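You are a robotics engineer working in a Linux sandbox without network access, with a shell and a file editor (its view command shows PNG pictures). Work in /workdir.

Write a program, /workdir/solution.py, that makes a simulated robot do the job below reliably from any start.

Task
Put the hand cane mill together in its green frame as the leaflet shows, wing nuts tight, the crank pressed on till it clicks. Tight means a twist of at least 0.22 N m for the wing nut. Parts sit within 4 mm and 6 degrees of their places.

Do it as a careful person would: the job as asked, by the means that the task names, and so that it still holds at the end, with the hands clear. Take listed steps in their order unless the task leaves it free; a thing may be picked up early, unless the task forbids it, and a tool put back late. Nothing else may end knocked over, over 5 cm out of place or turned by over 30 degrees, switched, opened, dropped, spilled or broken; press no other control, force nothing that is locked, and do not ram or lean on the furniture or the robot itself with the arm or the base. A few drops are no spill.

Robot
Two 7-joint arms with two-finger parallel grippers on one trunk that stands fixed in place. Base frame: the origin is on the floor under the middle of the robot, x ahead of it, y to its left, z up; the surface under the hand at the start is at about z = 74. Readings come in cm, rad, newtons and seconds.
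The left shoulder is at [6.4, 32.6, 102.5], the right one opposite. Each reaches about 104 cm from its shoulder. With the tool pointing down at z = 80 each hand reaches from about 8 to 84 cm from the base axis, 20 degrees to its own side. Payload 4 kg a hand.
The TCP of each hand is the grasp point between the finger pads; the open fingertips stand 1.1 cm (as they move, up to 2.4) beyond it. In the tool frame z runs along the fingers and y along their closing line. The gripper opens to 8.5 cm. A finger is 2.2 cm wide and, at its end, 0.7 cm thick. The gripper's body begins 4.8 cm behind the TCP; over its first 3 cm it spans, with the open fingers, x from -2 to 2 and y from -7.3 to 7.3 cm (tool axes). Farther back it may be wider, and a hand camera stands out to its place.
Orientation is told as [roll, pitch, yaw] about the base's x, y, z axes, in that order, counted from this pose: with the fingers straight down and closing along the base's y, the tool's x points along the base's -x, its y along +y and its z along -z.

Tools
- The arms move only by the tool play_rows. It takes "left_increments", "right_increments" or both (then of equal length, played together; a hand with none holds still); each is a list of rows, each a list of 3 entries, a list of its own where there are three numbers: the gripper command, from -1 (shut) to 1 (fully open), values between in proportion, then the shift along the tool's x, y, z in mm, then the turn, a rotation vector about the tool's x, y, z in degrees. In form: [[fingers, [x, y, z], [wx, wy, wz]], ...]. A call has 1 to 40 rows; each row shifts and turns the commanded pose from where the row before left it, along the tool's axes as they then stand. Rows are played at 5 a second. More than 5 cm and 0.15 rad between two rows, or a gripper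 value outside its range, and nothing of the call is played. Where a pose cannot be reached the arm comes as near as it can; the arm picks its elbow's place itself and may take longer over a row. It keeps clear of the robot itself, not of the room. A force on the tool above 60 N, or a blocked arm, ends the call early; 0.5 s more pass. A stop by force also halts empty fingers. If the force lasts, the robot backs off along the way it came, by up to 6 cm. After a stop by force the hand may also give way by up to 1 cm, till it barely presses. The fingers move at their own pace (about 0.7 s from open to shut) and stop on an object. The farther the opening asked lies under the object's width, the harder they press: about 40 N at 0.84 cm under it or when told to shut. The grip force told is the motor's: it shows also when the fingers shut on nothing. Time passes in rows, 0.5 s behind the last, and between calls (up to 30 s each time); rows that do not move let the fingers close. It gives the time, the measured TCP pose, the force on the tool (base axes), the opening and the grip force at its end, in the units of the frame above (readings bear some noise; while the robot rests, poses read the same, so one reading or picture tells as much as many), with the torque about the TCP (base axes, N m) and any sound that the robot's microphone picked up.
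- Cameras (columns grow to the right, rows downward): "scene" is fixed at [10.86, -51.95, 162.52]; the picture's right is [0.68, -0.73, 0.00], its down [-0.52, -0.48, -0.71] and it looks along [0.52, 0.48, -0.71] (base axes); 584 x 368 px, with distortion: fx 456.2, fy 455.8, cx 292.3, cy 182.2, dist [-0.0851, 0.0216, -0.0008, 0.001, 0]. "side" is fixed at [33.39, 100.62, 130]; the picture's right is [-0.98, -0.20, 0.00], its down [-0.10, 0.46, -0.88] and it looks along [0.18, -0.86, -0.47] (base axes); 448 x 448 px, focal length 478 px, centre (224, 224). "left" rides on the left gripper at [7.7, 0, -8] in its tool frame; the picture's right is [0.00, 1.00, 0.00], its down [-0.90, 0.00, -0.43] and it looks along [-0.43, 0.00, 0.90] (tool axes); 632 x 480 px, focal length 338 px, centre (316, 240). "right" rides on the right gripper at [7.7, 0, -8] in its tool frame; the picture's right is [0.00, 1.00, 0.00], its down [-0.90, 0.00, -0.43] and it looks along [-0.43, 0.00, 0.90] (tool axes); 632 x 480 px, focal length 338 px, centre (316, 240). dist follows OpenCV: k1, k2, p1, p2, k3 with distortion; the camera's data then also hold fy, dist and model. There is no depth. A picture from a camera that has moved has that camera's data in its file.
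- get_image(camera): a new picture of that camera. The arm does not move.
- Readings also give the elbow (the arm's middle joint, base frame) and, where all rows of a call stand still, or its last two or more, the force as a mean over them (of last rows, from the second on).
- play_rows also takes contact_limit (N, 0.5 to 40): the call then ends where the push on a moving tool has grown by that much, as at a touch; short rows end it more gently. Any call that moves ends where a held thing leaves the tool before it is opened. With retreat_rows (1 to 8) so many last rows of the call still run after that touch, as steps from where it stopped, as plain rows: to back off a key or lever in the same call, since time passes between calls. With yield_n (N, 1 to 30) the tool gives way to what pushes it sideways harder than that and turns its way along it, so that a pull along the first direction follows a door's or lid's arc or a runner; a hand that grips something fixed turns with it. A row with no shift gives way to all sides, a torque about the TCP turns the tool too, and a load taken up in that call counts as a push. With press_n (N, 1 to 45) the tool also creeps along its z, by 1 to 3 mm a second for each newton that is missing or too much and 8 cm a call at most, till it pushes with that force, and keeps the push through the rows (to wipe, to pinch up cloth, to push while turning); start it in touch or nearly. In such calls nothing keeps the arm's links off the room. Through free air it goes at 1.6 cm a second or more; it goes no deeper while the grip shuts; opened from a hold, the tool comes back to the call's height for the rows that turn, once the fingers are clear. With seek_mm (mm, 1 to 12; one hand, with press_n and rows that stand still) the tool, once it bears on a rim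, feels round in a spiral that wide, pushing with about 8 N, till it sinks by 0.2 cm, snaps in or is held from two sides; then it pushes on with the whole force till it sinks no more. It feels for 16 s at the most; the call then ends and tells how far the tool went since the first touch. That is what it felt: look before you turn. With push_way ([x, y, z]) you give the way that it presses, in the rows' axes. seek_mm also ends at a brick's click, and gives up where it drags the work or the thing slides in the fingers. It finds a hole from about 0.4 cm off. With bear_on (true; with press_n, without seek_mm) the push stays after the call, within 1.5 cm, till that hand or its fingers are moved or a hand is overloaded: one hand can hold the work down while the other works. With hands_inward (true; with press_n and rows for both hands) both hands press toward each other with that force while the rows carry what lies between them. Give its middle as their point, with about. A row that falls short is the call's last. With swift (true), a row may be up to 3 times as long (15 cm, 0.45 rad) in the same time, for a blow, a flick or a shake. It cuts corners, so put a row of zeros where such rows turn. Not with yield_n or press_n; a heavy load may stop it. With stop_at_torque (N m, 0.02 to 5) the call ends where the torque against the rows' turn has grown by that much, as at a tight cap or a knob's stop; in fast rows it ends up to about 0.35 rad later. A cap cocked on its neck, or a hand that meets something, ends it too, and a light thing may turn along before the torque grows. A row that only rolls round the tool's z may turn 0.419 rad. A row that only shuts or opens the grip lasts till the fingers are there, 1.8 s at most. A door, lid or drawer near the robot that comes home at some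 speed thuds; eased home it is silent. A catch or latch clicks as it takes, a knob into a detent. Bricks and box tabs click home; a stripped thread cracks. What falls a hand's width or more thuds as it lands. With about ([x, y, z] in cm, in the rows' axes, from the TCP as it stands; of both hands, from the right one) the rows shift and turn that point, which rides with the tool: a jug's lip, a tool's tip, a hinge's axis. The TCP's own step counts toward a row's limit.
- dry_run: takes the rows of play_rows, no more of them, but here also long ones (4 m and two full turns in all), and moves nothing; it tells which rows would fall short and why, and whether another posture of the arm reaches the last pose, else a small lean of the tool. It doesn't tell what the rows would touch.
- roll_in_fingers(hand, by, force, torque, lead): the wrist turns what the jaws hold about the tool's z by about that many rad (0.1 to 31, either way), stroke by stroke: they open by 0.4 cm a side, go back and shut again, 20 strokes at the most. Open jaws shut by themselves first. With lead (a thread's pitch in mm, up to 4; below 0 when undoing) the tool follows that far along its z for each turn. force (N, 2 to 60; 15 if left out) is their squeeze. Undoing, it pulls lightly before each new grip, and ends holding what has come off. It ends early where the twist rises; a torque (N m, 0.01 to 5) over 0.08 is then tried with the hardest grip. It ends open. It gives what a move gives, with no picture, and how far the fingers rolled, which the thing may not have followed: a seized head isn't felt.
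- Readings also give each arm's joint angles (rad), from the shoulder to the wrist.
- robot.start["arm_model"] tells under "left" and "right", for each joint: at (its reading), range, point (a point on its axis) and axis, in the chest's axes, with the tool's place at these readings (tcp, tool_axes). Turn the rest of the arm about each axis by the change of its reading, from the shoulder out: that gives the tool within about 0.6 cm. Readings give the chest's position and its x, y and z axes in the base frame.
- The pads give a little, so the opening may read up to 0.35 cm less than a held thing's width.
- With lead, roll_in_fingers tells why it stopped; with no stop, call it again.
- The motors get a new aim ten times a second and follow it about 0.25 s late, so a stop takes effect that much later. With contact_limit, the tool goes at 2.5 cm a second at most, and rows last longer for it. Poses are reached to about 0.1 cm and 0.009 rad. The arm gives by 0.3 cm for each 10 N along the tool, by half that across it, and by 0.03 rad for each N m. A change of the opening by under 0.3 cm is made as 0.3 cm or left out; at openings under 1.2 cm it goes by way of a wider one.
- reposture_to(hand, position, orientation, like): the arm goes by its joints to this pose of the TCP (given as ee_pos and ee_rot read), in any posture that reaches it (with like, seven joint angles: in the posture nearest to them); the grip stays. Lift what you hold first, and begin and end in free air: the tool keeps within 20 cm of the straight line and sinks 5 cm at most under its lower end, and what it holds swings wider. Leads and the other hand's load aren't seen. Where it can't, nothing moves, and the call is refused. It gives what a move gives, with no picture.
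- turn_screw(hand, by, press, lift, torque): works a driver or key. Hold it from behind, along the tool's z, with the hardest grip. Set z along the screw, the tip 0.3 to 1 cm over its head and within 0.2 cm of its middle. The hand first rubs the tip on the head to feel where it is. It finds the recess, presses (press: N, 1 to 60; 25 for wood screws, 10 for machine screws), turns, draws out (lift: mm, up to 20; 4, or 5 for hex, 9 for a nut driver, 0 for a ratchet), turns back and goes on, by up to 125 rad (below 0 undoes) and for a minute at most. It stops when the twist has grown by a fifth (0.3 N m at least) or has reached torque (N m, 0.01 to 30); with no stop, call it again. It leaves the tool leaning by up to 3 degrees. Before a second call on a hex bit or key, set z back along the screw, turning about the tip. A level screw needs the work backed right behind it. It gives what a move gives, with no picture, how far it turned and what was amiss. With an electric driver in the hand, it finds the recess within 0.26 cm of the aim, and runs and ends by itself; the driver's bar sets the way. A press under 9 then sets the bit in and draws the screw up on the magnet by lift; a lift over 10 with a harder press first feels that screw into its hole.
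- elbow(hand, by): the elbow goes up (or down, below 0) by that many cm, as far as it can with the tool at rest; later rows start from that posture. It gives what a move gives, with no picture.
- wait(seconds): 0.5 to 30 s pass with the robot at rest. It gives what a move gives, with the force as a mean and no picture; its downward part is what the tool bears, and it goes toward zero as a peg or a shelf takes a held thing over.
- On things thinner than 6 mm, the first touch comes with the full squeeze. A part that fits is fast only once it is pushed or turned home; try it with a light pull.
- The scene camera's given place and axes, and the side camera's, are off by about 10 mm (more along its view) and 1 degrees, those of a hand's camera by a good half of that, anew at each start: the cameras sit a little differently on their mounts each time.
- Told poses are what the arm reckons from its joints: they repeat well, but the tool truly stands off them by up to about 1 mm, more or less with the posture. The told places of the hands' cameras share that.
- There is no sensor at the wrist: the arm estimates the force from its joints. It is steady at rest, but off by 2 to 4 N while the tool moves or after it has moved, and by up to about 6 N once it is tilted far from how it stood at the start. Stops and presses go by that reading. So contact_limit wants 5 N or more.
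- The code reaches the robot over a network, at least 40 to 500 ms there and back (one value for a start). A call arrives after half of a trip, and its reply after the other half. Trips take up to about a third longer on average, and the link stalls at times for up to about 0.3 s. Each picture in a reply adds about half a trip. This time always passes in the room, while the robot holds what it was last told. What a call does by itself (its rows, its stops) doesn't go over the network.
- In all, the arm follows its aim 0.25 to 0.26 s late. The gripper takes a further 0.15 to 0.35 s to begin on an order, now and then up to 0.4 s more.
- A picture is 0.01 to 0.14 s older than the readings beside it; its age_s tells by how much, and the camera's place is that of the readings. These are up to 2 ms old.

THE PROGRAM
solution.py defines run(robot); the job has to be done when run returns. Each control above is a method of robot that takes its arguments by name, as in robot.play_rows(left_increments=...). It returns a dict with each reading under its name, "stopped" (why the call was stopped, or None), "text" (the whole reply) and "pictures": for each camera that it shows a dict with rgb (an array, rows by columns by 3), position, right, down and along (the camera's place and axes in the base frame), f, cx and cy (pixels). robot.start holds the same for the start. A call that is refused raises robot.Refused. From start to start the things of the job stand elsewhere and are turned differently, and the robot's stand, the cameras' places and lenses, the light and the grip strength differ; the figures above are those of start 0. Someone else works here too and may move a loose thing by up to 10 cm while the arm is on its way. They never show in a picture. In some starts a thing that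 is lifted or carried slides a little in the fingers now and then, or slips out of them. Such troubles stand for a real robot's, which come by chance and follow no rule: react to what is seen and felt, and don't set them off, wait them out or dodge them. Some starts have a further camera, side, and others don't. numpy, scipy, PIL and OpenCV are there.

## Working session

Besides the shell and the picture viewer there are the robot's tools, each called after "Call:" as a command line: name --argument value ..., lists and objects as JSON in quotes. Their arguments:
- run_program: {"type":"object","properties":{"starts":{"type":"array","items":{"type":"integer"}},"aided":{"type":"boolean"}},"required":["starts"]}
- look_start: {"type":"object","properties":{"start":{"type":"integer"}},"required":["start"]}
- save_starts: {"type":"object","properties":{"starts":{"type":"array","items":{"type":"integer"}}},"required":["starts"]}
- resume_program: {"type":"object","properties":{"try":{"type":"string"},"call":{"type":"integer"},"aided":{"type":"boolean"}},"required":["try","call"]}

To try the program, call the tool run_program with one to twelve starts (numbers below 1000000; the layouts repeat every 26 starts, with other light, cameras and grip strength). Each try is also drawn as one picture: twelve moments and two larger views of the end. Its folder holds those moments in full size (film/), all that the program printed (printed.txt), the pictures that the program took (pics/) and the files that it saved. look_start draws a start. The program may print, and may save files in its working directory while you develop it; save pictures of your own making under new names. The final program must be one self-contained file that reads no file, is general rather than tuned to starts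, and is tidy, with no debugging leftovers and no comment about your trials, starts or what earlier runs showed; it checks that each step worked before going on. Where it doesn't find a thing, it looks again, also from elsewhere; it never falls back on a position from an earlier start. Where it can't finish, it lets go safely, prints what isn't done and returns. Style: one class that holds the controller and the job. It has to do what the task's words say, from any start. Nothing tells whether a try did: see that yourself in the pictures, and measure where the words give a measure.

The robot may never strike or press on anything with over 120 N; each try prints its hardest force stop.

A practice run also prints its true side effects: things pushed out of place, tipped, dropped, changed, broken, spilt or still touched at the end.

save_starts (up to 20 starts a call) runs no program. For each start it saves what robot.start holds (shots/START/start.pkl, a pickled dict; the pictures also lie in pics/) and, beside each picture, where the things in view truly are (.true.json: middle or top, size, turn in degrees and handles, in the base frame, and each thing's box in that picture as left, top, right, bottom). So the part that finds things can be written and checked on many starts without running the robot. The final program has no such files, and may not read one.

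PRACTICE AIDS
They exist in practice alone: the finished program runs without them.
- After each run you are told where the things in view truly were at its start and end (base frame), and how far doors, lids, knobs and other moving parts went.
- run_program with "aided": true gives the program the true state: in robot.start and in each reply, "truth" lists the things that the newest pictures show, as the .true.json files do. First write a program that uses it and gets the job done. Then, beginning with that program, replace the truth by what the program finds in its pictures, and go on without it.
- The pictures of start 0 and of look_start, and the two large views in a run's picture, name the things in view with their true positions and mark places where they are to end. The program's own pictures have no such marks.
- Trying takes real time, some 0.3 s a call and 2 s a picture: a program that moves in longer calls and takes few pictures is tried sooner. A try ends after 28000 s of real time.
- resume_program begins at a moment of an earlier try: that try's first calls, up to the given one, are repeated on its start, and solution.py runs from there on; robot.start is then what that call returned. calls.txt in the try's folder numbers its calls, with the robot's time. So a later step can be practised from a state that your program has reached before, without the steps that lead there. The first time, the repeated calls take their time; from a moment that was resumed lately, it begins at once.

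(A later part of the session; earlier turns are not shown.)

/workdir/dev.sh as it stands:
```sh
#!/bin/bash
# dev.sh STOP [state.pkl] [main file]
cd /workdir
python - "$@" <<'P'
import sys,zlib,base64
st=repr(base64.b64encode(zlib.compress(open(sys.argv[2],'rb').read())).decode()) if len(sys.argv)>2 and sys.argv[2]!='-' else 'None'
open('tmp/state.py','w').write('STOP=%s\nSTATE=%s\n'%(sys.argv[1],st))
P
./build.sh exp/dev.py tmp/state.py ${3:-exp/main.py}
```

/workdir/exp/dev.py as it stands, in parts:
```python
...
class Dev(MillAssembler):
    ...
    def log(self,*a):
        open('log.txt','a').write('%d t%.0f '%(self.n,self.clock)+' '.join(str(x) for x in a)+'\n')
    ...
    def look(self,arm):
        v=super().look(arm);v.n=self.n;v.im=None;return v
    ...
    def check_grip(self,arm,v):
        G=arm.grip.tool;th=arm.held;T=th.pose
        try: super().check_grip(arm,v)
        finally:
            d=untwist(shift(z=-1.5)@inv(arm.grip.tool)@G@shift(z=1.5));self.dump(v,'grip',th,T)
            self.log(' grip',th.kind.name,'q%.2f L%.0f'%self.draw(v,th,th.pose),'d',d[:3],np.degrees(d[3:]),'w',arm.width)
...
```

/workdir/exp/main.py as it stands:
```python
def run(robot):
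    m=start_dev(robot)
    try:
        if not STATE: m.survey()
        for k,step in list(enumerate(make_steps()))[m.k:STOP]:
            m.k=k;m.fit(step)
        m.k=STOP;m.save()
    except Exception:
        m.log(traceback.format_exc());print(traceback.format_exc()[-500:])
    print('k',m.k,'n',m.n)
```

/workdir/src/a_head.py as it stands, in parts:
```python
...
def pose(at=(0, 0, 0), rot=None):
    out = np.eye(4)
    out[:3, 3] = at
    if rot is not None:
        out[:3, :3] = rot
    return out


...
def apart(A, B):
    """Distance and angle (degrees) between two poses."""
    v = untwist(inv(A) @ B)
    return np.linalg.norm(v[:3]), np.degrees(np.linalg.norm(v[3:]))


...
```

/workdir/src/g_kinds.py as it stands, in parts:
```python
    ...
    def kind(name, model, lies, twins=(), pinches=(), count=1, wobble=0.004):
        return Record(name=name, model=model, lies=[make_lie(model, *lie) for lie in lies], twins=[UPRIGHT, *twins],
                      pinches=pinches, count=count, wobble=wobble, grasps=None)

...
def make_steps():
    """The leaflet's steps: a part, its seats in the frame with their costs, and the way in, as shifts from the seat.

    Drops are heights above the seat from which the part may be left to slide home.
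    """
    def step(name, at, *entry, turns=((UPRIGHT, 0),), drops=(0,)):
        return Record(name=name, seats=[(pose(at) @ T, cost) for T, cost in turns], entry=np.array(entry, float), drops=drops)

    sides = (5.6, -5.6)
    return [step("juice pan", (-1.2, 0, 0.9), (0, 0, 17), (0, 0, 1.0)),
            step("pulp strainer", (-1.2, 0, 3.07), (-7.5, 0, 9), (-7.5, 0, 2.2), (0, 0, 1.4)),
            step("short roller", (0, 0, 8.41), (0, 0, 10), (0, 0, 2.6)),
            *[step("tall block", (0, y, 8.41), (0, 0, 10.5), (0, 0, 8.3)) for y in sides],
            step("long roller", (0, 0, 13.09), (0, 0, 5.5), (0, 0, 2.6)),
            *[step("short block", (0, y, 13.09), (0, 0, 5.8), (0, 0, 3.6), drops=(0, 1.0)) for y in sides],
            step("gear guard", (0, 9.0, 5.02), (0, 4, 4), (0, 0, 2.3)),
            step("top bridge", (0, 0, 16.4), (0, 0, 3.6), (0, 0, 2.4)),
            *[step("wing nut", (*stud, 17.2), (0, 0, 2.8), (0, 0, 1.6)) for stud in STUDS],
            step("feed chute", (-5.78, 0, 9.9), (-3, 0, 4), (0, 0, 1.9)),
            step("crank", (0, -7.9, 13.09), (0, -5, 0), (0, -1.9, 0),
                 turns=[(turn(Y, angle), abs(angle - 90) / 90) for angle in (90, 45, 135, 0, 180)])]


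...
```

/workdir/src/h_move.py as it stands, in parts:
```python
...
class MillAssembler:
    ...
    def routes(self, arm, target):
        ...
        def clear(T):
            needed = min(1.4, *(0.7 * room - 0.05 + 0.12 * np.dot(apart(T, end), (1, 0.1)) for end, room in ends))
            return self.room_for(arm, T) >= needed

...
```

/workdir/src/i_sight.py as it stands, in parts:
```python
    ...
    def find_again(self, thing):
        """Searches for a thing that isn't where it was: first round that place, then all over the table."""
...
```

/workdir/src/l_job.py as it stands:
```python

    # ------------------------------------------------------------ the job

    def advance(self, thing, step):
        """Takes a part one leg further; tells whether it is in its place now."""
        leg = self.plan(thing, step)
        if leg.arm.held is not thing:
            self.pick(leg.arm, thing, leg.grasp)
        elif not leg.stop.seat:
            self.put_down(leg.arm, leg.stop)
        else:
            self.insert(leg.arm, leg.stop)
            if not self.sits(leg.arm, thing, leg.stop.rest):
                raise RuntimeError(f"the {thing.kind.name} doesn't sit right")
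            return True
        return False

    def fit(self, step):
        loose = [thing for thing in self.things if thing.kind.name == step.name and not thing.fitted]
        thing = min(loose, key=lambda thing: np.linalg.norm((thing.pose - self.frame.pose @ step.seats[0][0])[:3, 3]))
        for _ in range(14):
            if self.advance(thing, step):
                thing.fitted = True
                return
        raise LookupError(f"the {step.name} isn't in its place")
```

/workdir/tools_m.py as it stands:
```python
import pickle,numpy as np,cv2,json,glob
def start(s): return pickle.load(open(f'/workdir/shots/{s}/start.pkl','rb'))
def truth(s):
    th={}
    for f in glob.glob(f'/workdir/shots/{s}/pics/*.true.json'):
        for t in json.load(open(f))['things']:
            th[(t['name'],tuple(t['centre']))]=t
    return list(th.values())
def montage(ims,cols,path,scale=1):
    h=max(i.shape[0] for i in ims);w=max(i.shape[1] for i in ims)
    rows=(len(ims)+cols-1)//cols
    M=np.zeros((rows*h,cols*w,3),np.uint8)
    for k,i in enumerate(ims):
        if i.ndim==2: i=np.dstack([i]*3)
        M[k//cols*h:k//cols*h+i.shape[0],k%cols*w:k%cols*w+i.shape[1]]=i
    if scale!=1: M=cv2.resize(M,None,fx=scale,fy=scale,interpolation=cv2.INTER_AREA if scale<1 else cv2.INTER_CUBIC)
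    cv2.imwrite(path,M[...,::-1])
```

Call:
run_program --starts '[0,2,4]'

```text
start 0: the program ran to its end; ended at 163 s after 82 calls; force stops 0; side effects: cm strainer is still touched; picture: runs/011_start0/film.png
truly, at the start (base frame, cm): juice pan middle [69.0, 30.2, 75.6], turned -62.0 degrees; pulp strainer middle [63.7, 50.7, 75.4], turned -47.0 degrees; short roller middle [52.9, 31.6, 77.6], turned -157.0 degrees; long roller middle [46.0, 27.1, 77.6], turned -157.0 degrees; tall bearing block middle [44.8, 4.9, 76.3], turned -50.0 degrees; short bearing block middle [51.4, 2.9, 75.6], turned -178.0 degrees; tall bearing block middle [68.4, -9.4, 76.3], turned -86.0 degrees; short bearing block middle [77.4, -39.2, 75.6], turned 34.0 degrees; gear guard middle [83.6, -30.3, 79.5], turned -138.0 degrees; top bridge middle [50.4, -11.4, 75.3], turned 53.0 degrees; feed chute middle [87.5, -20.9, 75.0], turned 174.0 degrees; wing nut middle [68.8, -36.8, 74.6], turned -76.0 degrees; wing nut middle [55.9, -27.5, 74.6], turned 33.0 degrees; mill crank middle [72.0, -28.1, 75.2], turned 1.0 degrees; roller rest middle [49.4, 29.2, 75.9], turned -67.0 degrees
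truly, at the end (base frame, cm): juice pan middle [62.9, 9.9, 76.6], turned -90.0 degrees; pulp strainer middle [52.0, 35.9, 107.6], turned -90.0 degrees; short roller middle [52.9, 31.6, 77.6], turned -157.0 degrees; long roller middle [46.0, 27.1, 77.6], turned -157.0 degrees; tall bearing block middle [44.8, 4.9, 76.3], turned -50.0 degrees; short bearing block middle [51.4, 2.9, 75.6], turned -178.0 degrees; tall bearing block middle [68.4, -9.4, 76.3], turned -86.0 degrees; short bearing block middle [77.4, -39.2, 75.6], turned 34.0 degrees; gear guard middle [83.6, -30.3, 79.5], turned -138.0 degrees; top bridge middle [50.4, -11.4, 75.3], turned 53.0 degrees; feed chute middle [87.5, -20.9, 75.0], turned 174.0 degrees; wing nut middle [68.8, -36.8, 74.6], turned -76.0 degrees; wing nut middle [55.9, -27.5, 74.6], turned 33.0 degrees; mill crank middle [72.0, -28.1, 75.2], turned 1.0 degrees; roller rest middle [49.4, 29.2, 75.9], turned -67.0 degrees
on.py", line 1199, in advance
    self.insert(leg.arm, leg.stop)
    ~~~~~~~~~~~^^^^^^^^^^^^^^^^^^^
  File "solution.py", line 1167, in insert
    self.approach(arm, stop)
    ~~~~~~~~~~~~~^^^^^^^^^^^
  File "solution.py", line 1157, in approach
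    self.travel(arm, stop.path[0] @ arm.grip.tool)
    ~~~~~~~~~~~^^^^^^^^^^^^^^^^^^^^^^^^^^^^^^^^^^^
  File "solution.py", line 858, in travel
    raise RuntimeError("there is no clear way for the hand")
RuntimeError: there is no clear way for the hand

k 1 n 82

start 2: the program ran to its end; ended at 182 s after 91 calls; force stops 0; side effects: cm strainer is still touched; picture: runs/011_start2/film.png
truly, at the start (base frame, cm): juice pan middle [72.0, 13.3, 75.6], turned 81.0 degrees; pulp strainer middle [73.7, 28.8, 75.4], turned -69.0 degrees; short roller middle [58.9, 26.8, 77.6], turned -170.0 degrees; long roller middle [51.1, 24.0, 77.6], turned -170.0 degrees; tall bearing block middle [36.5, -17.0, 76.3], turned -152.0 degrees; short bearing block middle [42.5, -45.3, 75.6], turned -50.0 degrees; tall bearing block middle [54.7, -42.1, 76.3], turned -32.0 degrees; short bearing block middle [45.5, -11.0, 75.6], turned 47.0 degrees; gear guard middle [75.1, -16.2, 79.5], turned 103.0 degrees; top bridge middle [38.9, -27.3, 75.3], turned 22.0 degrees; feed chute middle [88.6, -48.6, 75.0], turned -99.0 degrees; wing nut middle [53.1, -8.6, 74.6], turned -103.0 degrees; wing nut middle [59.1, -28.5, 74.6], turned 96.0 degrees; mill crank middle [68.2, -38.8, 75.2], turned 2.0 degrees
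truly, at the end (base frame, cm): juice pan middle [62.9, -5.1, 76.6], turned 90.0 degrees; pulp strainer middle [51.9, 35.9, 107.6], turned -90.0 degrees; short roller middle [58.9, 26.8, 77.6], turned -170.0 degrees; long roller middle [51.1, 24.0, 77.6], turned -170.0 degrees; tall bearing block middle [36.5, -17.0, 76.3], turned -152.0 degrees; short bearing block middle [42.5, -45.3, 75.6], turned -50.0 degrees; tall bearing block middle [54.7, -42.1, 76.3], turned -32.0 degrees; short bearing block middle [45.5, -11.0, 75.6], turned 47.0 degrees; gear guard middle [75.1, -16.2, 79.5], turned 103.0 degrees; top bridge middle [38.9, -27.3, 75.3], turned 22.0 degrees; feed chute middle [88.6, -48.6, 75.0], turned -99.0 degrees; wing nut middle [53.1, -8.6, 74.6], turned -103.0 degrees; wing nut middle [59.1, -28.5, 74.6], turned 96.0 degrees; mill crank middle [68.2, -38.8, 75.2], turned 2.0 degrees; roller rest middle [55.0, 25.3, 75.9], turned -80.0 degrees
on.py", line 1199, in advance
    self.insert(leg.arm, leg.stop)
    ~~~~~~~~~~~^^^^^^^^^^^^^^^^^^^
  File "solution.py", line 1167, in insert
    self.approach(arm, stop)
    ~~~~~~~~~~~~~^^^^^^^^^^^
  File "solution.py", line 1157, in approach
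    self.travel(arm, stop.path[0] @ arm.grip.tool)
    ~~~~~~~~~~~^^^^^^^^^^^^^^^^^^^^^^^^^^^^^^^^^^^
  File "solution.py", line 858, in travel
    raise RuntimeError("there is no clear way for the hand")
RuntimeError: there is no clear way for the hand

k 1 n 91

start 4: the program ran to its end; ended at 189 s after 100 calls; force stops 0; side effects: cm strainer is still touched; picture: runs/011_start4/film.png
truly, at the start (base frame, cm): juice pan middle [73.1, 18.8, 75.6], turned -87.0 degrees; pulp strainer middle [71.6, 33.7, 75.4], turned 27.0 degrees; short roller middle [51.4, 24.2, 77.6], turned 149.0 degrees; long roller middle [43.6, 27.1, 77.6], turned 149.0 degrees; tall bearing block middle [56.1, -23.1, 76.3], turned -40.0 degrees; short bearing block middle [45.4, -7.3, 75.6], turned -173.0 degrees; tall bearing block middle [59.9, -15.8, 76.3], turned 57.0 degrees; short bearing block middle [50.8, -31.0, 75.6], turned 55.0 degrees; gear guard middle [65.2, -39.1, 79.5], turned 29.0 degrees; top bridge middle [76.0, -22.8, 75.3], turned -92.0 degrees; feed chute middle [91.6, -34.3, 75.0], turned 120.0 degrees; wing nut middle [61.9, -26.4, 74.6], turned 147.0 degrees; wing nut middle [64.8, -17.0, 74.6], turned -71.0 degrees; mill crank middle [76.7, -40.4, 75.2], turned -17.0 degrees; roller rest middle [47.4, 25.6, 75.9], turned -121.0 degrees
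truly, at the end (base frame, cm): juice pan middle [62.8, -0.1, 76.6], turned -90.0 degrees; pulp strainer middle [51.9, 35.9, 107.5], turned -90.0 degrees; short roller middle [51.4, 24.2, 77.6], turned 149.0 degrees; long roller middle [43.6, 27.1, 77.6], turned 149.0 degrees; tall bearing block middle [56.1, -23.1, 76.3], turned -40.0 degrees; short bearing block middle [45.4, -7.3, 75.6], turned -173.0 degrees; tall bearing block middle [59.9, -15.8, 76.3], turned 57.0 degrees; short bearing block middle [50.8, -31.0, 75.6], turned 55.0 degrees; gear guard middle [65.2, -39.1, 79.5], turned 29.0 degrees; top bridge middle [76.0, -22.8, 75.3], turned -92.0 degrees; feed chute middle [91.6, -34.3, 75.0], turned 120.0 degrees; wing nut middle [61.9, -26.4, 74.6], turned 147.0 degrees; wing nut middle [64.8, -17.0, 74.6], turned -71.0 degrees; mill crank middle [76.7, -40.4, 75.2], turned -17.0 degrees; roller rest middle [47.4, 25.6, 75.9], turned -121.0 degrees
on.py", line 1199, in advance
    self.insert(leg.arm, leg.stop)
    ~~~~~~~~~~~^^^^^^^^^^^^^^^^^^^
  File "solution.py", line 1167, in insert
    self.approach(arm, stop)
    ~~~~~~~~~~~~~^^^^^^^^^^^
  File "solution.py", line 1157, in approach
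    self.travel(arm, stop.path[0] @ arm.grip.tool)
    ~~~~~~~~~~~^^^^^^^^^^^^^^^^^^^^^^^^^^^^^^^^^^^
  File "solution.py", line 858, in travel
    raise RuntimeError("there is no clear way for the hand")
RuntimeError: there is no clear way for the hand

k 1 n 100
```

```bash
cd /workdir; cut -c1-220 runs/011_start0/log.txt | head -70; ls runs/011_start0 | head -50 | tr '\n' ' '; tail -3 runs/011_start0/calls.txt | cut -c1-200
```

```text
1 t8   reposture_to None
2 t16   reposture_to None
5 t20  route left True [ 72.72  40.   101.55] err [0.23 0.35] cpu0.0 4s [ 0.35  0.73  0.97  1.24 -0.84  1.1   0.63]
8 t23  route left True [ 72.72  12.   101.55] err [0.14 0.46] cpu0.0 3s [ 0.83  0.85  1.09  1.08 -0.76  1.14  0.08]
11 t25  route left True [ 46.72   8.   101.55] err [0.05 0.04] cpu0.0 3s [ 1.73  0.54  1.5   1.84 -0.51  0.87 -0.1 ]
14 t31  route left True [52.83 14.17 97.49] err [0.13 0.2 ] cpu0.0 5s [ 0.34  0.26 -0.09  2.4  -0.16 -0.48  0.12]
17 t35  route left True [60.01 18.   99.64] err [0.1  0.22] cpu0.0 4s [ 0.3   0.37  0.14  1.67 -0.3   0.71 -1.03]
20 t42  route left True [55.87  6.63 99.64] err [0.1  0.74] cpu0.0 7s [ 0.32  0.42 -0.36  1.62  0.46  0.78  0.84]
21 t42 CAL left [-0.01 -0.18  1.13] [-0.23 -0.15 -0.21] [64.06  9.9  74.05] 0.03
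24 t49  route left True [ 44.  48. 102.] err [0.2  0.53] cpu0.0 7s [-0.26  0.09  0.13  1.89 -0.02  0.9   0.06]
26 t52  route right True [ 72.72 -40.   101.55] err [0.18 0.34] cpu0.0 3s [ 0.35  0.73  0.98  1.24 -0.85  1.1   0.64]
29 t55  route right True [ 72.72 -12.   101.55] err [0.09 0.18] cpu0.0 3s [ 0.83  0.85  1.09  1.08 -0.76  1.14  0.08]
32 t58  route right True [ 46.72  -8.   101.55] err [0.11 0.24] cpu0.0 3s [ 1.73  0.53  1.49  1.84 -0.5   0.86 -0.11]
35 t60  route right True [52.6   5.77 97.43] err [0.13 0.2 ] cpu0.0 3s [ 1.41  0.52  0.68  2.04 -0.76 -0.23  0.23]
38 t65  route right True [59.77  1.94 99.58] err [0.09 0.24] cpu0.0 4s [ 1.2   0.75  1.17  1.42 -0.93  1.04 -0.99]
41 t72  route right True [55.63 13.31 99.58] err [0.14 0.43] cpu0.0 7s [ 1.19  0.75  0.68  1.13 -0.26  1.02  1.11]
42 t72 CAL right [ 0.03 -0.01  1.36] [0.97 0.11 0.14] [63.94  9.98 73.85] 0.24
42 t72 SURVEY [('frame', [62.8, 10.6]), ('leaflet', [94.9, 6.1]), ('long roller', [46.0, 27.0]), ('short roller', [52.9, 31.5]), ('roller rest', [49.5, 29.1]), ('juice pan', [69.0, 30.1]), ('pulp strainer', [63.7, 50.6])
42 t72 STATE step 0
42 t72 PLAN juice pan left  w0.1 cost3.1 legs1 lean0@-163 cam-62 -> lean0@-71 cam-90 [62.8   9.94 74.85] cpu0.4
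44 t108  route right True [ 44.   -48.   101.95] err [0.29 0.2 ] cpu0.0 36s [ 0.79  0.21  1.41  1.91 -0.33  0.96  0.39]
46 t112  route left True [63.47 27.12 86.46] err [0.07 0.14] cpu0.0 4s [-0.02  0.81 -0.23  1.25  0.18  1.11  0.85]
47 t112  place juice pan True q0.67 L2876 [68.98 30.17 75.52] d [-0.01  0.06  0.09] [-0.17 -0.16  0.22]
48 t114   rows 10 {'contact_limit': 7} [63.35, 27.18, 81.49] F [1.7, 0.9, 1.1] w 1.33 
49 t114  place juice pan True q0.72 L3025 [69.   30.17 75.54] d [0.01 0.01 0.02] [ 0.68  0.02 -0.5 ]
50 t117   rows 7 {'contact_limit': 7} [63.4, 27.17, 78.19] F [1.6, -0.3, -0.2] w 1.33 
51 t118   rows 4 {'contact_limit': 7} [63.35, 27.14, 77.56] F [1.8, -0.2, 0.2] w 1.33 
54 t121  grip juice pan q0.74 L2382 d [-0.15  0.08  0.25] [0.34 0.46 0.17] w 0.27
54 t121 STATE step 0
54 t121 PLAN juice pan left held w0.1 cost2.8 legs1 lean1@128 cam-62 -> lean0@140 cam-90 [62.8   9.94 74.85] cpu0.1
56 t126  route left True [56.45  9.86 95.62] err [0.1 0.3] cpu0.1 5s [ 0.25  0.69 -0.36  1.2   0.24  1.3   0.97]
57 t126  grip juice pan q0.75 L2393 d [ 0.02  0.02 -0.06] [-0.51 -0.75 -0.18] w 0.27
57 t126  drift q0.84 L3004 [0.02 0.01 0.04] [ 0.04  0.14 -0.11]
57 t126  off seat [-0.01  0.02 16.92] [0.76 0.29 0.47]
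58 t133   rows 34 {'contact_limit': 8} [56.54, 9.88, 79.81] F [1.8, 0.4, -0.1] w 0.27 
59 t133  grip juice pan q0.71 L1610 d [ 0.04 -0.   -0.12] [-0.48 -0.29  0.14] w 0.27
59 t133  drift q0.84 L3295 [0.02 0.06 0.09] [ 0.05  0.06 -0.06]
59 t133  off seat [ 0.03 -0.07  1.25] [ 0.47  0.57 -0.19]
61 t134  grip juice pan q0.72 L1667 d [-0.  0. -0.] [0.02 0.04 0.02] w 0.27
61 t134  drift q0.83 L3224 [0.02 0.04 0.09] [ 0.08  0.05 -0.05]
61 t134  off seat [-0.   -0.08  0.98] [-0.17  0.26 -0.21]
63 t136  grip juice pan q0.74 L1630 d [ 0. -0. -0.] [-0.06 -0.08  0.06] w 0.27
63 t136  drift q0.84 L3204 [0.03 0.05 0.1 ] [ 0.06  0.02 -0.06]
63 t136  off seat [0.   0.05 0.99] [-0.08 -0.19  0.23]
64 t137   rows 4 {'contact_limit': 12} [56.42, 10.01, 78.83] F [0.7, 0.8, -0.8] w 0.27 
65 t139   rows 3 {'contact_limit': 6} [56.51, 9.95, 78.67] F [0.6, 0.9, 1.3] w 0.27 stopped in row 3 (left hand): the force on the tool changed by as much as was asked; the commanded pose now li
66 t139  grip juice pan q0.77 L1412 d [-0.05  0.01  0.16] [ 0.42  0.12 -0.25] w 0.27
66 t139  drift q0.61 L3200 [0.03 0.08 0.05] [ 0.21 -0.16  0.07]
66 t139  off seat [0.06 0.03 0.07] [ 0.01 -0.04  0.05]
69 t142  drift q0.84 L3742 [0.03 0.06 0.06] [ 0.03  0.09 -0.03]
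69 t142 SITS juice pan True [ 0.06 -0.06  0.06] [ 0.72 -0.04 -0.  ]
69 t142 STATE step 1
69 t142 PLAN pulp strainer left  w0.1 cost3.2 legs1 lean1@5 cam-47 -> lean0@-71 cam-90 [62.79  9.95 77.02] cpu0.3
71 t147  route left True [59.26 46.46 86.74] err [0.09 0.24] cpu0.1 5s [-0.34  0.73 -0.15  1.39  0.12  1.02  0.98]
72 t147  place pulp strainer True q0.89 L2055 [63.66 50.73 75.2 ] d [ 0.09  0.16 -0.05] [-0.02  0.04 -0.08]
73 t150   rows 11 {'contact_limit': 7} [59.27, 46.69, 81.59] F [0.3, 0.0, 0.4] w 1.29 
74 t150  place pulp strainer True q0.87 L2492 [63.66 50.72 75.24] d [-0.02 -0.    0.04] [ 0.25  0.09 -0.13]
75 t153   rows 7 {'contact_limit': 7} [59.27, 46.62, 78.38] F [0.9, 1.0, 1.3] w 1.29 
76 t154   rows 4 {'contact_limit': 7} [59.33, 46.64, 77.71] F [1.9, 0.4, 0.7] w 1.29 
79 t156  grip pulp strainer q0.83 L2003 d [-0.03 -0.04 -0.18] [-0.55 -0.17  0.11] w 0.2
79 t156 STATE step 1
79 t156 PLAN pulp strainer left held w0.1 cost3.3 legs1 lean1@-34 cam-47 -> lean1@-33 cam-90 [62.79  9.95 77.02] cpu0.1
79 t156  route left False [49.27  9.94 89.7 ] err [39.3  43.09] cpu0.2 0s 0
81 t160  route left True [ 46.    36.   109.95] err [0.14 0.14] cpu0.0 4s [-0.25  0.21 -0.22  1.45  0.04  1.47  0.84]
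82 t163   reposture_to None
82 t163  route left False [49.27  9.94 89.7 ] err [33.12  0.28] cpu0.1 0s [-0.87  0.41 -1.19  1.43  0.38  1.54  1.27]
82 t163 Traceback (most recent call last):
  File "solution.py", line 1299, in run
    m.k=k;m.fit(step)
          ~~~~~^^^^^^
calls.txt film film.png log.txt o0047.jpg o0049.jpg o0054.jpg o0057.jpg o0059.jpg o0061.jpg o0063.jpg o0066.jpg o0069.jpg o0072.jpg o0074.jpg o0079.jpg pics printed.txt s0042.pkl s0054.pkl s0069.pkl s0079.pkl solution.py v0047_place.pkl v0049_place.pkl v0054_grip.pkl v0057_grip.pkl v0059_grip.pkl v0061_grip.pkl v0063_grip.pkl v0066_grip.pkl v0072_place.pkl v0074_place.pkl v0079_grip.pkl 80 157.0 s dry_run
81 160.0 s play_rows
82 163.3 s reposture_to
```

```bash
cd /workdir && cat > ov.py <<'E'
import sys,cv2,glob
from tools_m import montage
d=glob.glob('/workdir/runs/*%s'%sys.argv[1])[-1];ns=sys.argv[2:]
ims=[]
for n in ns:
    if n[0]=='p': f=glob.glob(d+'/pics/%03d_*.png'%int(n[1:]))[0];im=cv2.resize(cv2.imread(f),None,fx=1.5,fy=1.5,interpolation=cv2.INTER_CUBIC)
    elif n[0]=='f': im=cv2.imread(sorted(glob.glob(d+'/film/*'))[int(n[1:])]);im=cv2.resize(im,(948,int(948*im.shape[0]/im.shape[1])))
    else: im=cv2.imread(d+'/o%04d.jpg'%int(n))
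    cv2.putText(im,n,(8,28),0,1,(255,255,255),2);ims.append(im[...,::-1])
c=2 if len(ims)<=4 else 3
montage(ims,c,'/workdir/tmp/a.png',.8 if c==2 else .62)
E
python ov.py 011_start0 49 54 57 63 69 79; grep -h -E "CAL|SITS|route.* [0-9][0-9]s " runs/011_*/log.txt
```

```text
21 t42 CAL left [-0.01 -0.18  1.13] [-0.23 -0.15 -0.21] [64.06  9.9  74.05] 0.03
42 t72 CAL right [ 0.03 -0.01  1.36] [0.97 0.11 0.14] [63.94  9.98 73.85] 0.24
44 t108  route right True [ 44.   -48.   101.95] err [0.29 0.2 ] cpu0.0 36s [ 0.79  0.21  1.41  1.91 -0.33  0.96  0.39]
69 t142 SITS juice pan True [ 0.06 -0.06  0.06] [ 0.72 -0.04 -0.  ]
21 t42 CAL left [0.01 0.11 0.15] [ 0.23  0.13 -0.48] [64.1  -4.99 74.05] 0.08
42 t74 CAL right [-0.46  0.16  1.52] [ 0.37 -0.29  0.44] [64.02 -5.   74.  ] 0.04
44 t110  route right True [ 44.   -48.   102.02] err [0.19 0.2 ] cpu0.0 36s [ 0.12  0.09  0.55  1.9  -0.09  0.91  0.13]
78 t157 SITS juice pan True [ 0.08 -0.05  0.04] [-1.04  0.02  0.65]
21 t44 CAL left [ 0.44 -0.04  0.41] [-0.5   0.02 -0.08] [64.05  0.02 74.04] 0.07
42 t76 CAL right [-0.12  0.46  1.07] [ 0.29 -0.59 -0.29] [64.03  0.1  73.98] -0.03
44 t112  route right True [ 44.   -48.   102.01] err [0.28 0.37] cpu0.0 36s [ 0.53  0.13  1.03  1.9  -0.17  0.92  0.23]
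87 t161 SITS juice pan True [ 0.03 -0.11  0.08] [ 1.42 -0.05 -0.8 ]
```

View /workdir/tmp/a.png

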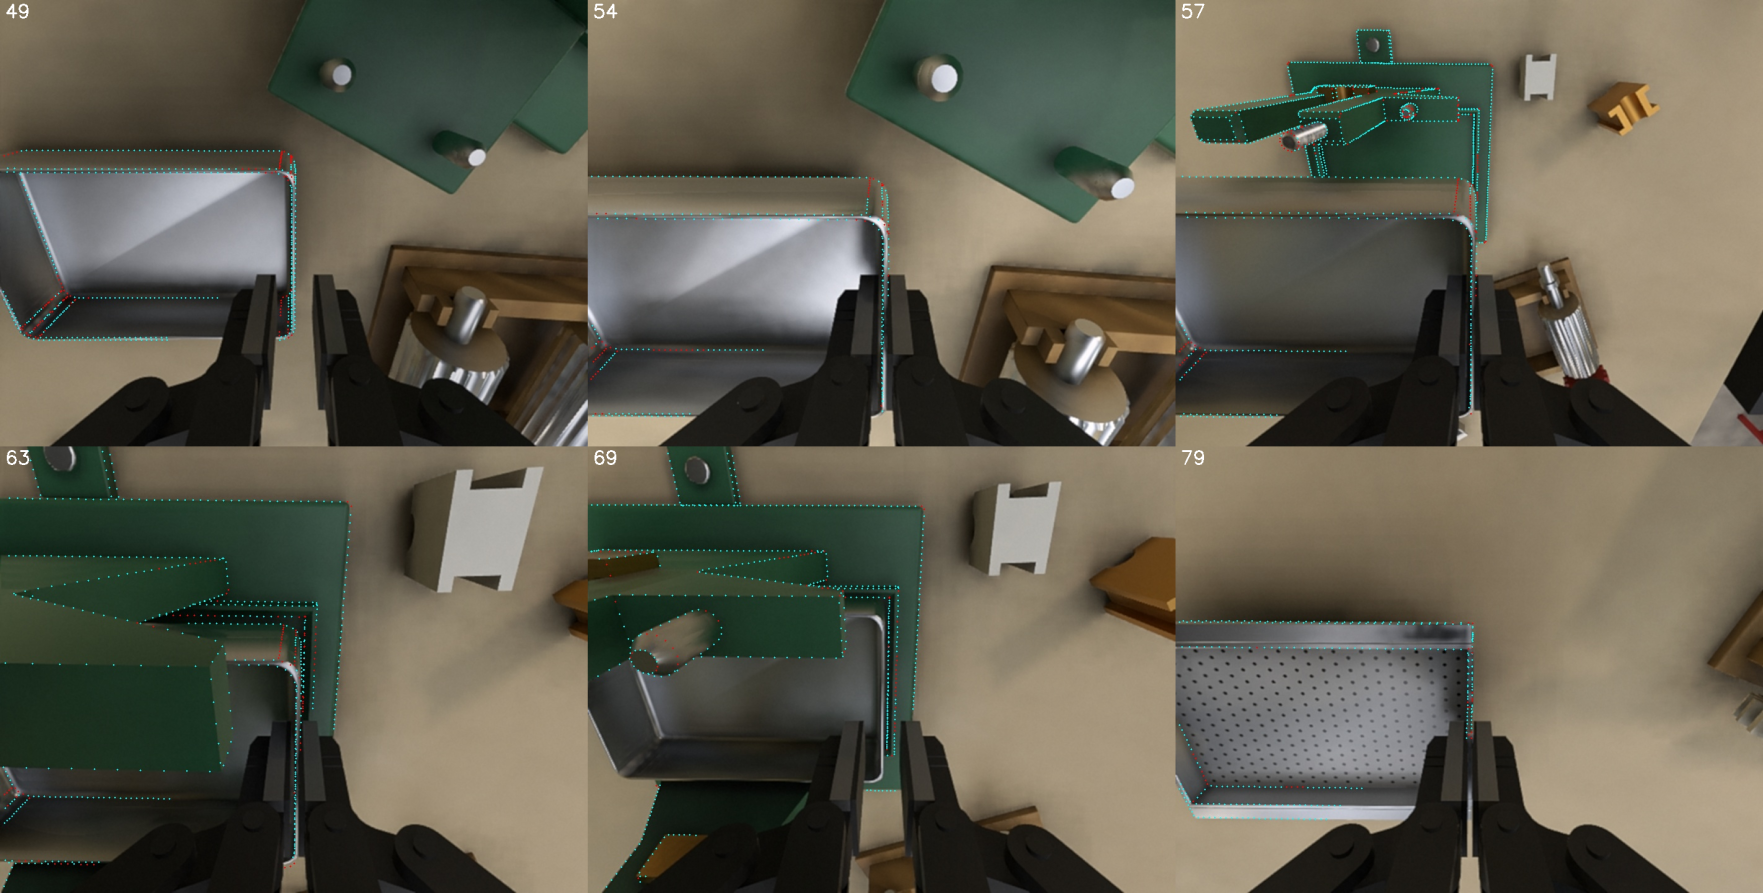

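```bash
cd /workdir && python - <<'E'
s=open('src/g_kinds.py').read()
s=s.replace("(-7.5, 0, 9), (-7.5, 0, 2.2)","(-9, 0, 10), (-7.5, 0, 2.2)")
open('src/g_kinds.py','w').write(s)
s=open('src/h_move.py').read()
s=s.replace("0.12 * np.dot(apart(T, end), (1, 0.1)) for","0.12 * max(np.dot(apart(T, end), (1, 0.1)) - 3, 0) for")
open('src/h_move.py','w').write(s)
s=open('src/l_job.py').read()
a=s.index("        for _ in range(14)")
s=s[:a]+'''        troubles = 0
        for _ in range(30):
            try:
                if self.advance(thing, step):
                    thing.fitted = True
                    return
            except (RuntimeError, self.robot.Refused) as trouble:
                troubles += 1
                if troubles > PATIENCE:
                    break
                self.recover(thing, trouble)
        raise LookupError(f"the {step.name} isn't in its place")

    def recover(self, thing, trouble):
        """Finds out where a part is after something went wrong."""
        print(f"trying again: {trouble}")
        for arm in self.arms:
            if arm.held:
                try:
                    self.check_grip(arm, self.look(arm))
                except RuntimeError:
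                    arm.held = None
                    thing.pose = pose((*thing.pose[:2, 3], self.level)) @ thing.kind.lies[0].pose
                    self.find_again(thing)
'''
open('src/l_job.py','w').write(s)
s=open('exp/dev.py').read()
s=s.replace("    def advance(self","    def recover(self,thing,trouble):\n        self.log('TROUBLE',trouble);super().recover(thing,trouble)\n    def advance(self")
open('exp/dev.py','w').write(s)
E
sed -i 's/^SURE = .*/&\nPATIENCE = 2/' src/h_move.py; ./dev.sh 10
```

```text
1325 solution.py
```

Call:
run_program --starts '[0,2,4]'

```text
start 0: the program ran to its end; ended at 161 s after 94 calls; force stops 0; side effects: none; picture: runs/012_start0/film.png
truly, at the start (base frame, cm): juice pan middle [69.0, 30.2, 75.6], turned -62.0 degrees; pulp strainer middle [63.7, 50.7, 75.4], turned -47.0 degrees; short roller middle [52.9, 31.6, 77.6], turned -157.0 degrees; long roller middle [46.0, 27.1, 77.6], turned -157.0 degrees; tall bearing block middle [44.8, 4.9, 76.3], turned -50.0 degrees; short bearing block middle [51.4, 2.9, 75.6], turned -178.0 degrees; tall bearing block middle [68.4, -9.4, 76.3], turned -86.0 degrees; short bearing block middle [77.4, -39.2, 75.6], turned 34.0 degrees; gear guard middle [83.6, -30.3, 79.5], turned -138.0 degrees; top bridge middle [50.4, -11.4, 75.3], turned 53.0 degrees; feed chute middle [87.5, -20.9, 75.0], turned 174.0 degrees; wing nut middle [68.8, -36.8, 74.6], turned -76.0 degrees; wing nut middle [55.9, -27.5, 74.6], turned 33.0 degrees; mill crank middle [72.0, -28.1, 75.2], turned 1.0 degrees; roller rest middle [49.4, 29.2, 75.9], turned -67.0 degrees
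truly, at the end (base frame, cm): juice pan middle [60.0, 10.0, 77.0], turned -89.0 degrees; pulp strainer middle [63.7, 50.7, 75.4], turned -47.0 degrees; short roller middle [52.9, 31.6, 77.6], turned -157.0 degrees; long roller middle [46.0, 27.1, 77.6], turned -157.0 degrees; tall bearing block middle [44.8, 4.9, 76.3], turned -50.0 degrees; short bearing block middle [51.4, 2.9, 75.6], turned -178.0 degrees; tall bearing block middle [68.4, -9.4, 76.3], turned -86.0 degrees; short bearing block middle [77.4, -39.2, 75.6], turned 34.0 degrees; gear guard middle [83.6, -30.3, 79.5], turned -138.0 degrees; top bridge middle [50.4, -11.4, 75.3], turned 53.0 degrees; feed chute middle [87.5, -20.9, 75.0], turned 174.0 degrees; wing nut middle [68.8, -36.8, 74.6], turned -76.0 degrees; wing nut middle [55.9, -27.5, 74.6], turned 33.0 degrees; mill crank middle [72.0, -28.1, 75.2], turned 1.0 degrees; roller rest middle [49.4, 29.2, 75.9], turned -67.0 degrees; leaflet middle [94.6, 6.1, 87.3], turned -93.0 degrees
trying again: the hand was stopped on its way
trying again: no grip takes the juice pan to its place
Traceback (most recent call last):
  File "solution.py", line 1321, in run
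    m.k=k;m.fit(step)
          ~~~~~^^^^^^
  File "solution.py", line 1220, in fit
    raise LookupError(f"the {step.name} isn't in its place")
LookupError: the juice pan isn't in its place

k 0 n 94

start 2: the program ran to its end; ended at 175 s after 96 calls; force stops 0; side effects: cm pan is still touched; picture: runs/012_start2/film.png
truly, at the start (base frame, cm): juice pan middle [72.0, 13.3, 75.6], turned 81.0 degrees; pulp strainer middle [73.7, 28.8, 75.4], turned -69.0 degrees; short roller middle [58.9, 26.8, 77.6], turned -170.0 degrees; long roller middle [51.1, 24.0, 77.6], turned -170.0 degrees; tall bearing block middle [36.5, -17.0, 76.3], turned -152.0 degrees; short bearing block middle [42.5, -45.3, 75.6], turned -50.0 degrees; tall bearing block middle [54.7, -42.1, 76.3], turned -32.0 degrees; short bearing block middle [45.5, -11.0, 75.6], turned 47.0 degrees; gear guard middle [75.1, -16.2, 79.5], turned 103.0 degrees; top bridge middle [38.9, -27.3, 75.3], turned 22.0 degrees; feed chute middle [88.6, -48.6, 75.0], turned -99.0 degrees; wing nut middle [53.1, -8.6, 74.6], turned -103.0 degrees; wing nut middle [59.1, -28.5, 74.6], turned 96.0 degrees; mill crank middle [68.2, -38.8, 75.2], turned 2.0 degrees
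truly, at the end (base frame, cm): juice pan middle [62.8, -5.1, 93.4], turned 89.0 degrees; pulp strainer middle [73.7, 28.8, 75.4], turned -69.0 degrees; short roller middle [58.9, 26.8, 77.6], turned -170.0 degrees; long roller middle [51.1, 24.0, 77.6], turned -170.0 degrees; tall bearing block middle [36.5, -17.0, 76.3], turned -152.0 degrees; short bearing block middle [42.5, -45.3, 75.6], turned -50.0 degrees; tall bearing block middle [54.7, -42.1, 76.3], turned -32.0 degrees; short bearing block middle [45.5, -11.0, 75.6], turned 47.0 degrees; gear guard middle [75.1, -16.2, 79.5], turned 103.0 degrees; top bridge middle [38.9, -27.3, 75.3], turned 22.0 degrees; feed chute middle [88.6, -48.6, 75.0], turned -99.0 degrees; wing nut middle [53.1, -8.6, 74.6], turned -103.0 degrees; wing nut middle [59.1, -28.5, 74.6], turned 96.0 degrees; mill crank middle [68.2, -38.8, 75.2], turned 2.0 degrees; roller rest middle [55.0, 25.3, 75.9], turned -80.0 degrees; leaflet middle [93.3, -12.1, 87.3], turned -86.0 degrees
trying again: the juice pan doesn't go in
.py", line 829, in routes
    if not reaches(arm, path[1:]).all() or not all(clear(T) for T in path[::4] + path):
           ~~~~~~~^^^^^^^^^^^^^^^
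  File "solution.py", line 565, in reaches
    return np.isfinite(postures(arm, poses)[1].min(1))
                       ~~~~~~~~^^^^^^^^^^^^
  File "solution.py", line 533, in postures
    reach = poses[..., :3, 3] - arm.hand * poses[..., :3, 2] - arm.shoulder
            ~~~~~^^^^^^^^^^^^
IndexError: index 3 is out of bounds for axis 1 with size 1

k 0 n 96

start 4: the program ran to its end; ended at 221 s after 130 calls; force stops 0; side effects: cm strainer is still touched; picture: runs/012_start4/film.png
truly, at the start (base frame, cm): juice pan middle [73.1, 18.8, 75.6], turned -87.0 degrees; pulp strainer middle [71.6, 33.7, 75.4], turned 27.0 degrees; short roller middle [51.4, 24.2, 77.6], turned 149.0 degrees; long roller middle [43.6, 27.1, 77.6], turned 149.0 degrees; tall bearing block middle [56.1, -23.1, 76.3], turned -40.0 degrees; short bearing block middle [45.4, -7.3, 75.6], turned -173.0 degrees; tall bearing block middle [59.9, -15.8, 76.3], turned 57.0 degrees; short bearing block middle [50.8, -31.0, 75.6], turned 55.0 degrees; gear guard middle [65.2, -39.1, 79.5], turned 29.0 degrees; top bridge middle [76.0, -22.8, 75.3], turned -92.0 degrees; feed chute middle [91.6, -34.3, 75.0], turned 120.0 degrees; wing nut middle [61.9, -26.4, 74.6], turned 147.0 degrees; wing nut middle [64.8, -17.0, 74.6], turned -71.0 degrees; mill crank middle [76.7, -40.4, 75.2], turned -17.0 degrees; roller rest middle [47.4, 25.6, 75.9], turned -121.0 degrees
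truly, at the end (base frame, cm): juice pan middle [62.9, -0.1, 76.6], turned -90.0 degrees; pulp strainer middle [53.8, 0.0, 89.4], turned -90.0 degrees; short roller middle [51.4, 24.2, 77.6], turned 149.0 degrees; long roller middle [43.6, 27.1, 77.6], turned 149.0 degrees; tall bearing block middle [56.1, -23.1, 76.3], turned -40.0 degrees; short bearing block middle [45.4, -7.3, 75.6], turned -173.0 degrees; tall bearing block middle [59.9, -15.8, 76.3], turned 57.0 degrees; short bearing block middle [50.8, -31.0, 75.6], turned 55.0 degrees; gear guard middle [65.2, -39.1, 79.5], turned 29.0 degrees; top bridge middle [76.0, -22.8, 75.3], turned -92.0 degrees; feed chute middle [91.6, -34.3, 75.0], turned 120.0 degrees; wing nut middle [61.9, -26.4, 74.6], turned 147.0 degrees; wing nut middle [64.8, -17.0, 74.6], turned -71.0 degrees; mill crank middle [76.7, -40.4, 75.2], turned -17.0 degrees; roller rest middle [47.4, 25.6, 75.9], turned -121.0 degrees
trying again: the pulp strainer doesn't go in
.py", line 829, in routes
    if not reaches(arm, path[1:]).all() or not all(clear(T) for T in path[::4] + path):
           ~~~~~~~^^^^^^^^^^^^^^^
  File "solution.py", line 565, in reaches
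    return np.isfinite(postures(arm, poses)[1].min(1))
                       ~~~~~~~~^^^^^^^^^^^^
  File "solution.py", line 533, in postures
    reach = poses[..., :3, 3] - arm.hand * poses[..., :3, 2] - arm.shoulder
            ~~~~~^^^^^^^^^^^^
IndexError: index 3 is out of bounds for axis 1 with size 1

k 1 n 130
```

```bash
cd /workdir; for s in 0 2 4; do echo == $s; awk '/PLAN juice pan left held/{p=1} p' runs/012_start$s/log.txt | grep -v -E "drift|STATE|^ |Trace" | cut -c1-200 | { [ $s = 4 ] && tail -32 || head -24; }; done
```

```text
== 0
54 t121 PLAN juice pan left held w0.1 cost2.8 legs1 lean1@149 cam-62 -> lean0@154 cam-90 [62.79  9.94 74.86] cpu0.1
56 t126  route left True [56.45  9.8  95.6 ] err [0.27 0.24] cpu0.1 4s [ 0.26  0.69 -0.34  1.21  0.23  1.29  0.98]
57 t126  grip juice pan q0.73 L2402 d [ 0.03  0.02 -0.1 ] [-0.51 -0.59 -0.28] w 0.27
57 t126  off seat [-0.18 -0.1  16.86] [0.67 0.23 0.37]
58 t133   rows 33 {'contact_limit': 8} [56.54, 9.86, 79.57] F [1.9, 0.1, -0.4] w 0.27 
59 t133  grip juice pan q0.71 L1644 d [ 0.01  0.   -0.03] [-0.43 -0.71  0.2 ] w 0.27
59 t133  off seat [ 0.05 -0.02  1.02] [ 0.82  0.44 -0.3 ]
61 t134  grip juice pan q0.67 L1291 d [0.34 0.01 0.81] [ -0.03 -11.18  -0.12] w 0.27
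61 t134  off seat [-0.02  0.08  0.29] [11.23 -0.04 -0.04]
63 t136  grip juice pan q0.64 L1760 d [-0.08 -0.    0.09] [ 0.12 -5.84  0.12] w 0.27
63 t136  off seat [0.04 0.38 0.9 ] [ 5.9  -0.04  0.16]
64 t139   rows 5 {'contact_limit': 12} [56.44, 10.75, 79.74] F [0.4, -0.3, 3.1] w 0.27 
65 t140   rows 4 {'contact_limit': 6} [56.44, 10.79, 79.66] F [0.6, -0.6, 0.4] w 0.27 stopped in row 4 (left hand): the force on the tool changed by as much as was asked; the commanded pose now li
66 t140  grip juice pan q0.72 L2014 d [ 0.55 -0.   -0.27] [-0.85  1.85 -0.17] w 0.27
66 t140  off seat [-0.1  -0.52  0.71] [-2.16  0.84  0.02]
68 t142  grip juice pan q0.69 L1884 d [ 0.18  0.01 -0.25] [-0.92  1.69 -0.02] w 0.27
68 t142  off seat [-0.1  -0.72  1.62] [-3.9   1.63 -0.21]
70 t143  grip juice pan q0.71 L2057 d [ 0.31  0.02 -0.3 ] [-0.97  0.55 -0.8 ] w 0.27
70 t143  off seat [-0.14 -0.53  1.33] [-1.    1.33 -0.06]
72 t144  grip juice pan q0.64 L1763 d [ 0.07  0.   -0.31] [-1.13  0.14 -0.02] w 0.27
72 t144  off seat [-0.1  -0.54  1.5 ] [-0.68  1.07 -0.1 ]
73 t146   rows 6 {'contact_limit': 12} [56.4, 10.86, 79.3] F [0.4, -2.0, -2.0] w 0.27 stopped in row 6 (left hand): the force on the tool changed by as much as was asked; the commanded pose now li
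74 t146  grip juice pan q0.68 L2042 d [ 0.09  0.04 -0.26] [-1.27 -2.89 -0.36] w 0.27
74 t146  off seat [-0.15 -0.56  1.48] [ 2.77  1.1  -0.23]
== 2
54 t125 PLAN juice pan left held w0.1 cost2.9 legs1 lean1@74 cam-99 -> lean1@-9 cam-90 [62.85 -5.   74.92] cpu0.1
56 t130  route left True [56.51 -5.   95.41] err [0.22 0.5 ] cpu0.1 5s [ 0.82  0.86  0.45  0.87 -0.33  1.45  1.1 ]
57 t130  grip juice pan q0.65 L2349 d [-0.    0.01  0.06] [ 0.04 -0.26 -0.18] w 0.28
57 t130  off seat [-0.2   0.   16.87] [ 0.57 -0.24 -0.12]
58 t138   rows 33 {'contact_limit': 8} [56.49, -5.06, 79.45] F [0.8, 1.0, -1.5] w 0.28 
59 t138  grip juice pan q0.61 L1615 d [-0.02  0.01  0.01] [ 0.03 -0.13  0.06] w 0.28
59 t138  off seat [-0.02 -0.11  0.96] [ 0.02 -0.1  -0.19]
61 t139  grip juice pan q0.54 L1569 d [ 0.02  0.12 -0.09] [-0.04  0.03  0.32] w 0.28
61 t139  off seat [-0.08 -0.02  1.12] [-0.02  0.08  0.03]
63 t141  grip juice pan q0.59 L1628 d [ 0.02  0.   -0.05] [-0.18 -0.01 -0.01] w 0.28
63 t141  off seat [-0.11 -0.04  0.96] [0.03 0.29 0.02]
64 t143   rows 4 {'contact_limit': 12} [56.69, -4.92, 78.78] F [-0.8, 0.9, 0.7] w 0.28 
65 t145   rows 4 {'contact_limit': 6} [56.65, -4.99, 78.58] F [-2.2, 1.0, 2.8] w 0.32 stopped in row 4 (left hand): the force on the tool changed by as much as was asked; the commanded pose now li
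66 t145  grip juice pan q0.53 L1397 d [ 0.93 -0.07 -0.23] [ 0.66 -5.78 -1.54] w 0.32
66 t145  off seat [ 0.11 -0.59  0.59] [ 5.9  -1.06  1.93]
68 t146  grip juice pan q0.58 L1422 d [-0.15 -0.04  0.1 ] [-0.49  1.13  0.46] w 0.28
68 t146  off seat [ 0.19 -0.48  1.03] [4.67 0.25 0.88]
70 t148  grip juice pan q0.58 L1450 d [ 0.04  0.01 -0.  ] [ 0.02  0.83 -0.21] w 0.28
70 t148  off seat [-0.04 -0.44  1.27] [-1.51 -0.31  0.15]
72 t150  grip juice pan q0.61 L1472 d [-0.02 -0.   -0.  ] [-0.11 -0.53  0.12] w 0.28
72 t150  off seat [-0.09 -0.47  1.08] [-0.73  0.16 -0.53]
73 t152   rows 5 {'contact_limit': 12} [56.45, -4.55, 78.92] F [-2.0, -11.8, 5.5] w 0.28 
74 t154   rows 7 {'contact_limit': 6} [56.44, -4.56, 78.85] F [-1.8, 0.8, 0.3] w 0.28 stopped in row 7 (left hand): the force on the tool changed by as much as was asked; the commanded pose now li
75 t154  grip juice pan q0.60 L1463 d [-0.1  -0.03 -0.09] [0.18 0.8  0.59] w 0.28
== 4
104 t198  off seat [-0.04  0.06  1.33] [0.27 0.39 0.08]
106 t199  grip pulp strainer q0.79 L1283 d [-0.09 -0.03  0.08] [-0.18 -0.97  0.39] w 0.2
106 t199  off seat [0.07 0.05 1.28] [ 1.29 -0.05 -0.33]
107 t201   rows 5 {'contact_limit': 12} [56.78, 0.32, 81.55] F [0.8, -2.1, 7.9] w 0.2 
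108 t203   rows 7 {'contact_limit': 6} [56.74, 0.34, 81.42] F [2.3, -0.8, -0.1] w 0.2 stopped in row 5 (left hand): the force on the tool changed by as much as was asked; the commanded pose now li
109 t203  grip pulp strainer q0.64 L1236 d [ 0.    0.02 -0.04] [0.92 0.87 0.46] w 0.2
109 t203  off seat [-0.06 -0.25  0.92] [-1.04 -0.85 -0.74]
111 t204  grip pulp strainer q0.66 L1259 d [-0.06 -0.02 -0.31] [-0.32  2.98  0.8 ] w 0.2
111 t204  off seat [-0.09 -0.26  1.8 ] [-4.03 -0.58 -1.6 ]
113 t205  grip pulp strainer q0.64 L1055 d [ 0.09  0.03 -0.01] [ 0.77  2.44 -0.47] w 0.2
113 t205  off seat [ 0.08 -0.06  1.54] [-2.45 -0.87  0.82]
115 t207  grip pulp strainer q0.67 L1034 d [-0.14 -0.07  0.63] [ 1.32 -4.96  0.97] w 0.2
115 t207  off seat [0.08 0.12 0.93] [ 5.19 -1.38 -0.97]
116 t209   rows 6 {'contact_limit': 12} [56.9, 0.5, 81.38] F [0.9, 1.9, 3.4] w 0.2 
117 t210   rows 4 {'contact_limit': 6} [56.89, 0.5, 81.39] F [1.5, -0.3, 1.8] w 0.2 stopped in row 4 (left hand): the force on the tool changed by as much as was asked; the commanded pose now li
118 t210  grip pulp strainer q0.76 L1029 d [-0.07  0.01  0.09] [ 0.99  0.07 -0.47] w 0.2
118 t210  off seat [0.07 0.23 0.48] [ 0.01 -1.07  0.42]
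120 t212  grip pulp strainer q0.65 L1142 d [-0.26 -0.02  0.56] [ 1.15 -2.57  1.5 ] w 0.2
120 t212  off seat [0.09 0.38 0.88] [ 2.41 -1.98 -0.92]
122 t213  grip pulp strainer q0.67 L1085 d [0.06 0.05 0.17] [ 0.71 -2.3  -0.42] w 0.2
122 t213  off seat [-0.04  0.06  1.25] [ 2.1  -0.47  0.54]
124 t214  grip pulp strainer q0.71 L1476 d [-0.05  0.05  0.21] [ 0.93 -0.03  0.08] w 0.2
124 t214  off seat [0.03 0.05 1.35] [-0.09 -1.15  0.18]
125 t216   rows 5 {'contact_limit': 12} [57.16, 0.28, 82.33] F [2.2, 0.0, 2.4] w 0.2 
126 t218   rows 4 {'contact_limit': 6} [57.06, 0.33, 81.94] F [1.2, -0.9, 3.4] w 0.28 
127 t218  grip pulp strainer q0.67 L949 d [ 0.04 -0.08  0.23] [-0.43 -4.72 -1.14] w 0.28
127 t218  off seat [ 0.02  0.23 -0.26] [4.44 0.46 0.79]
129 t221 TROUBLE the pulp strainer doesn't go in
130 t221  grip pulp strainer q0.74 L1738 d [-0.23 -0.03 -0.3 ] [-0.89  5.34  1.25] w 0.2
130 t221 PLAN pulp strainer left held w0.1 cost2.8 legs1 lean16@-106 cam-89 -> lean11@-109 cam-88 [62.83  0.05 77.07] cpu0.0
IndexError: index 3 is out of bounds for axis 1 with size 1
```

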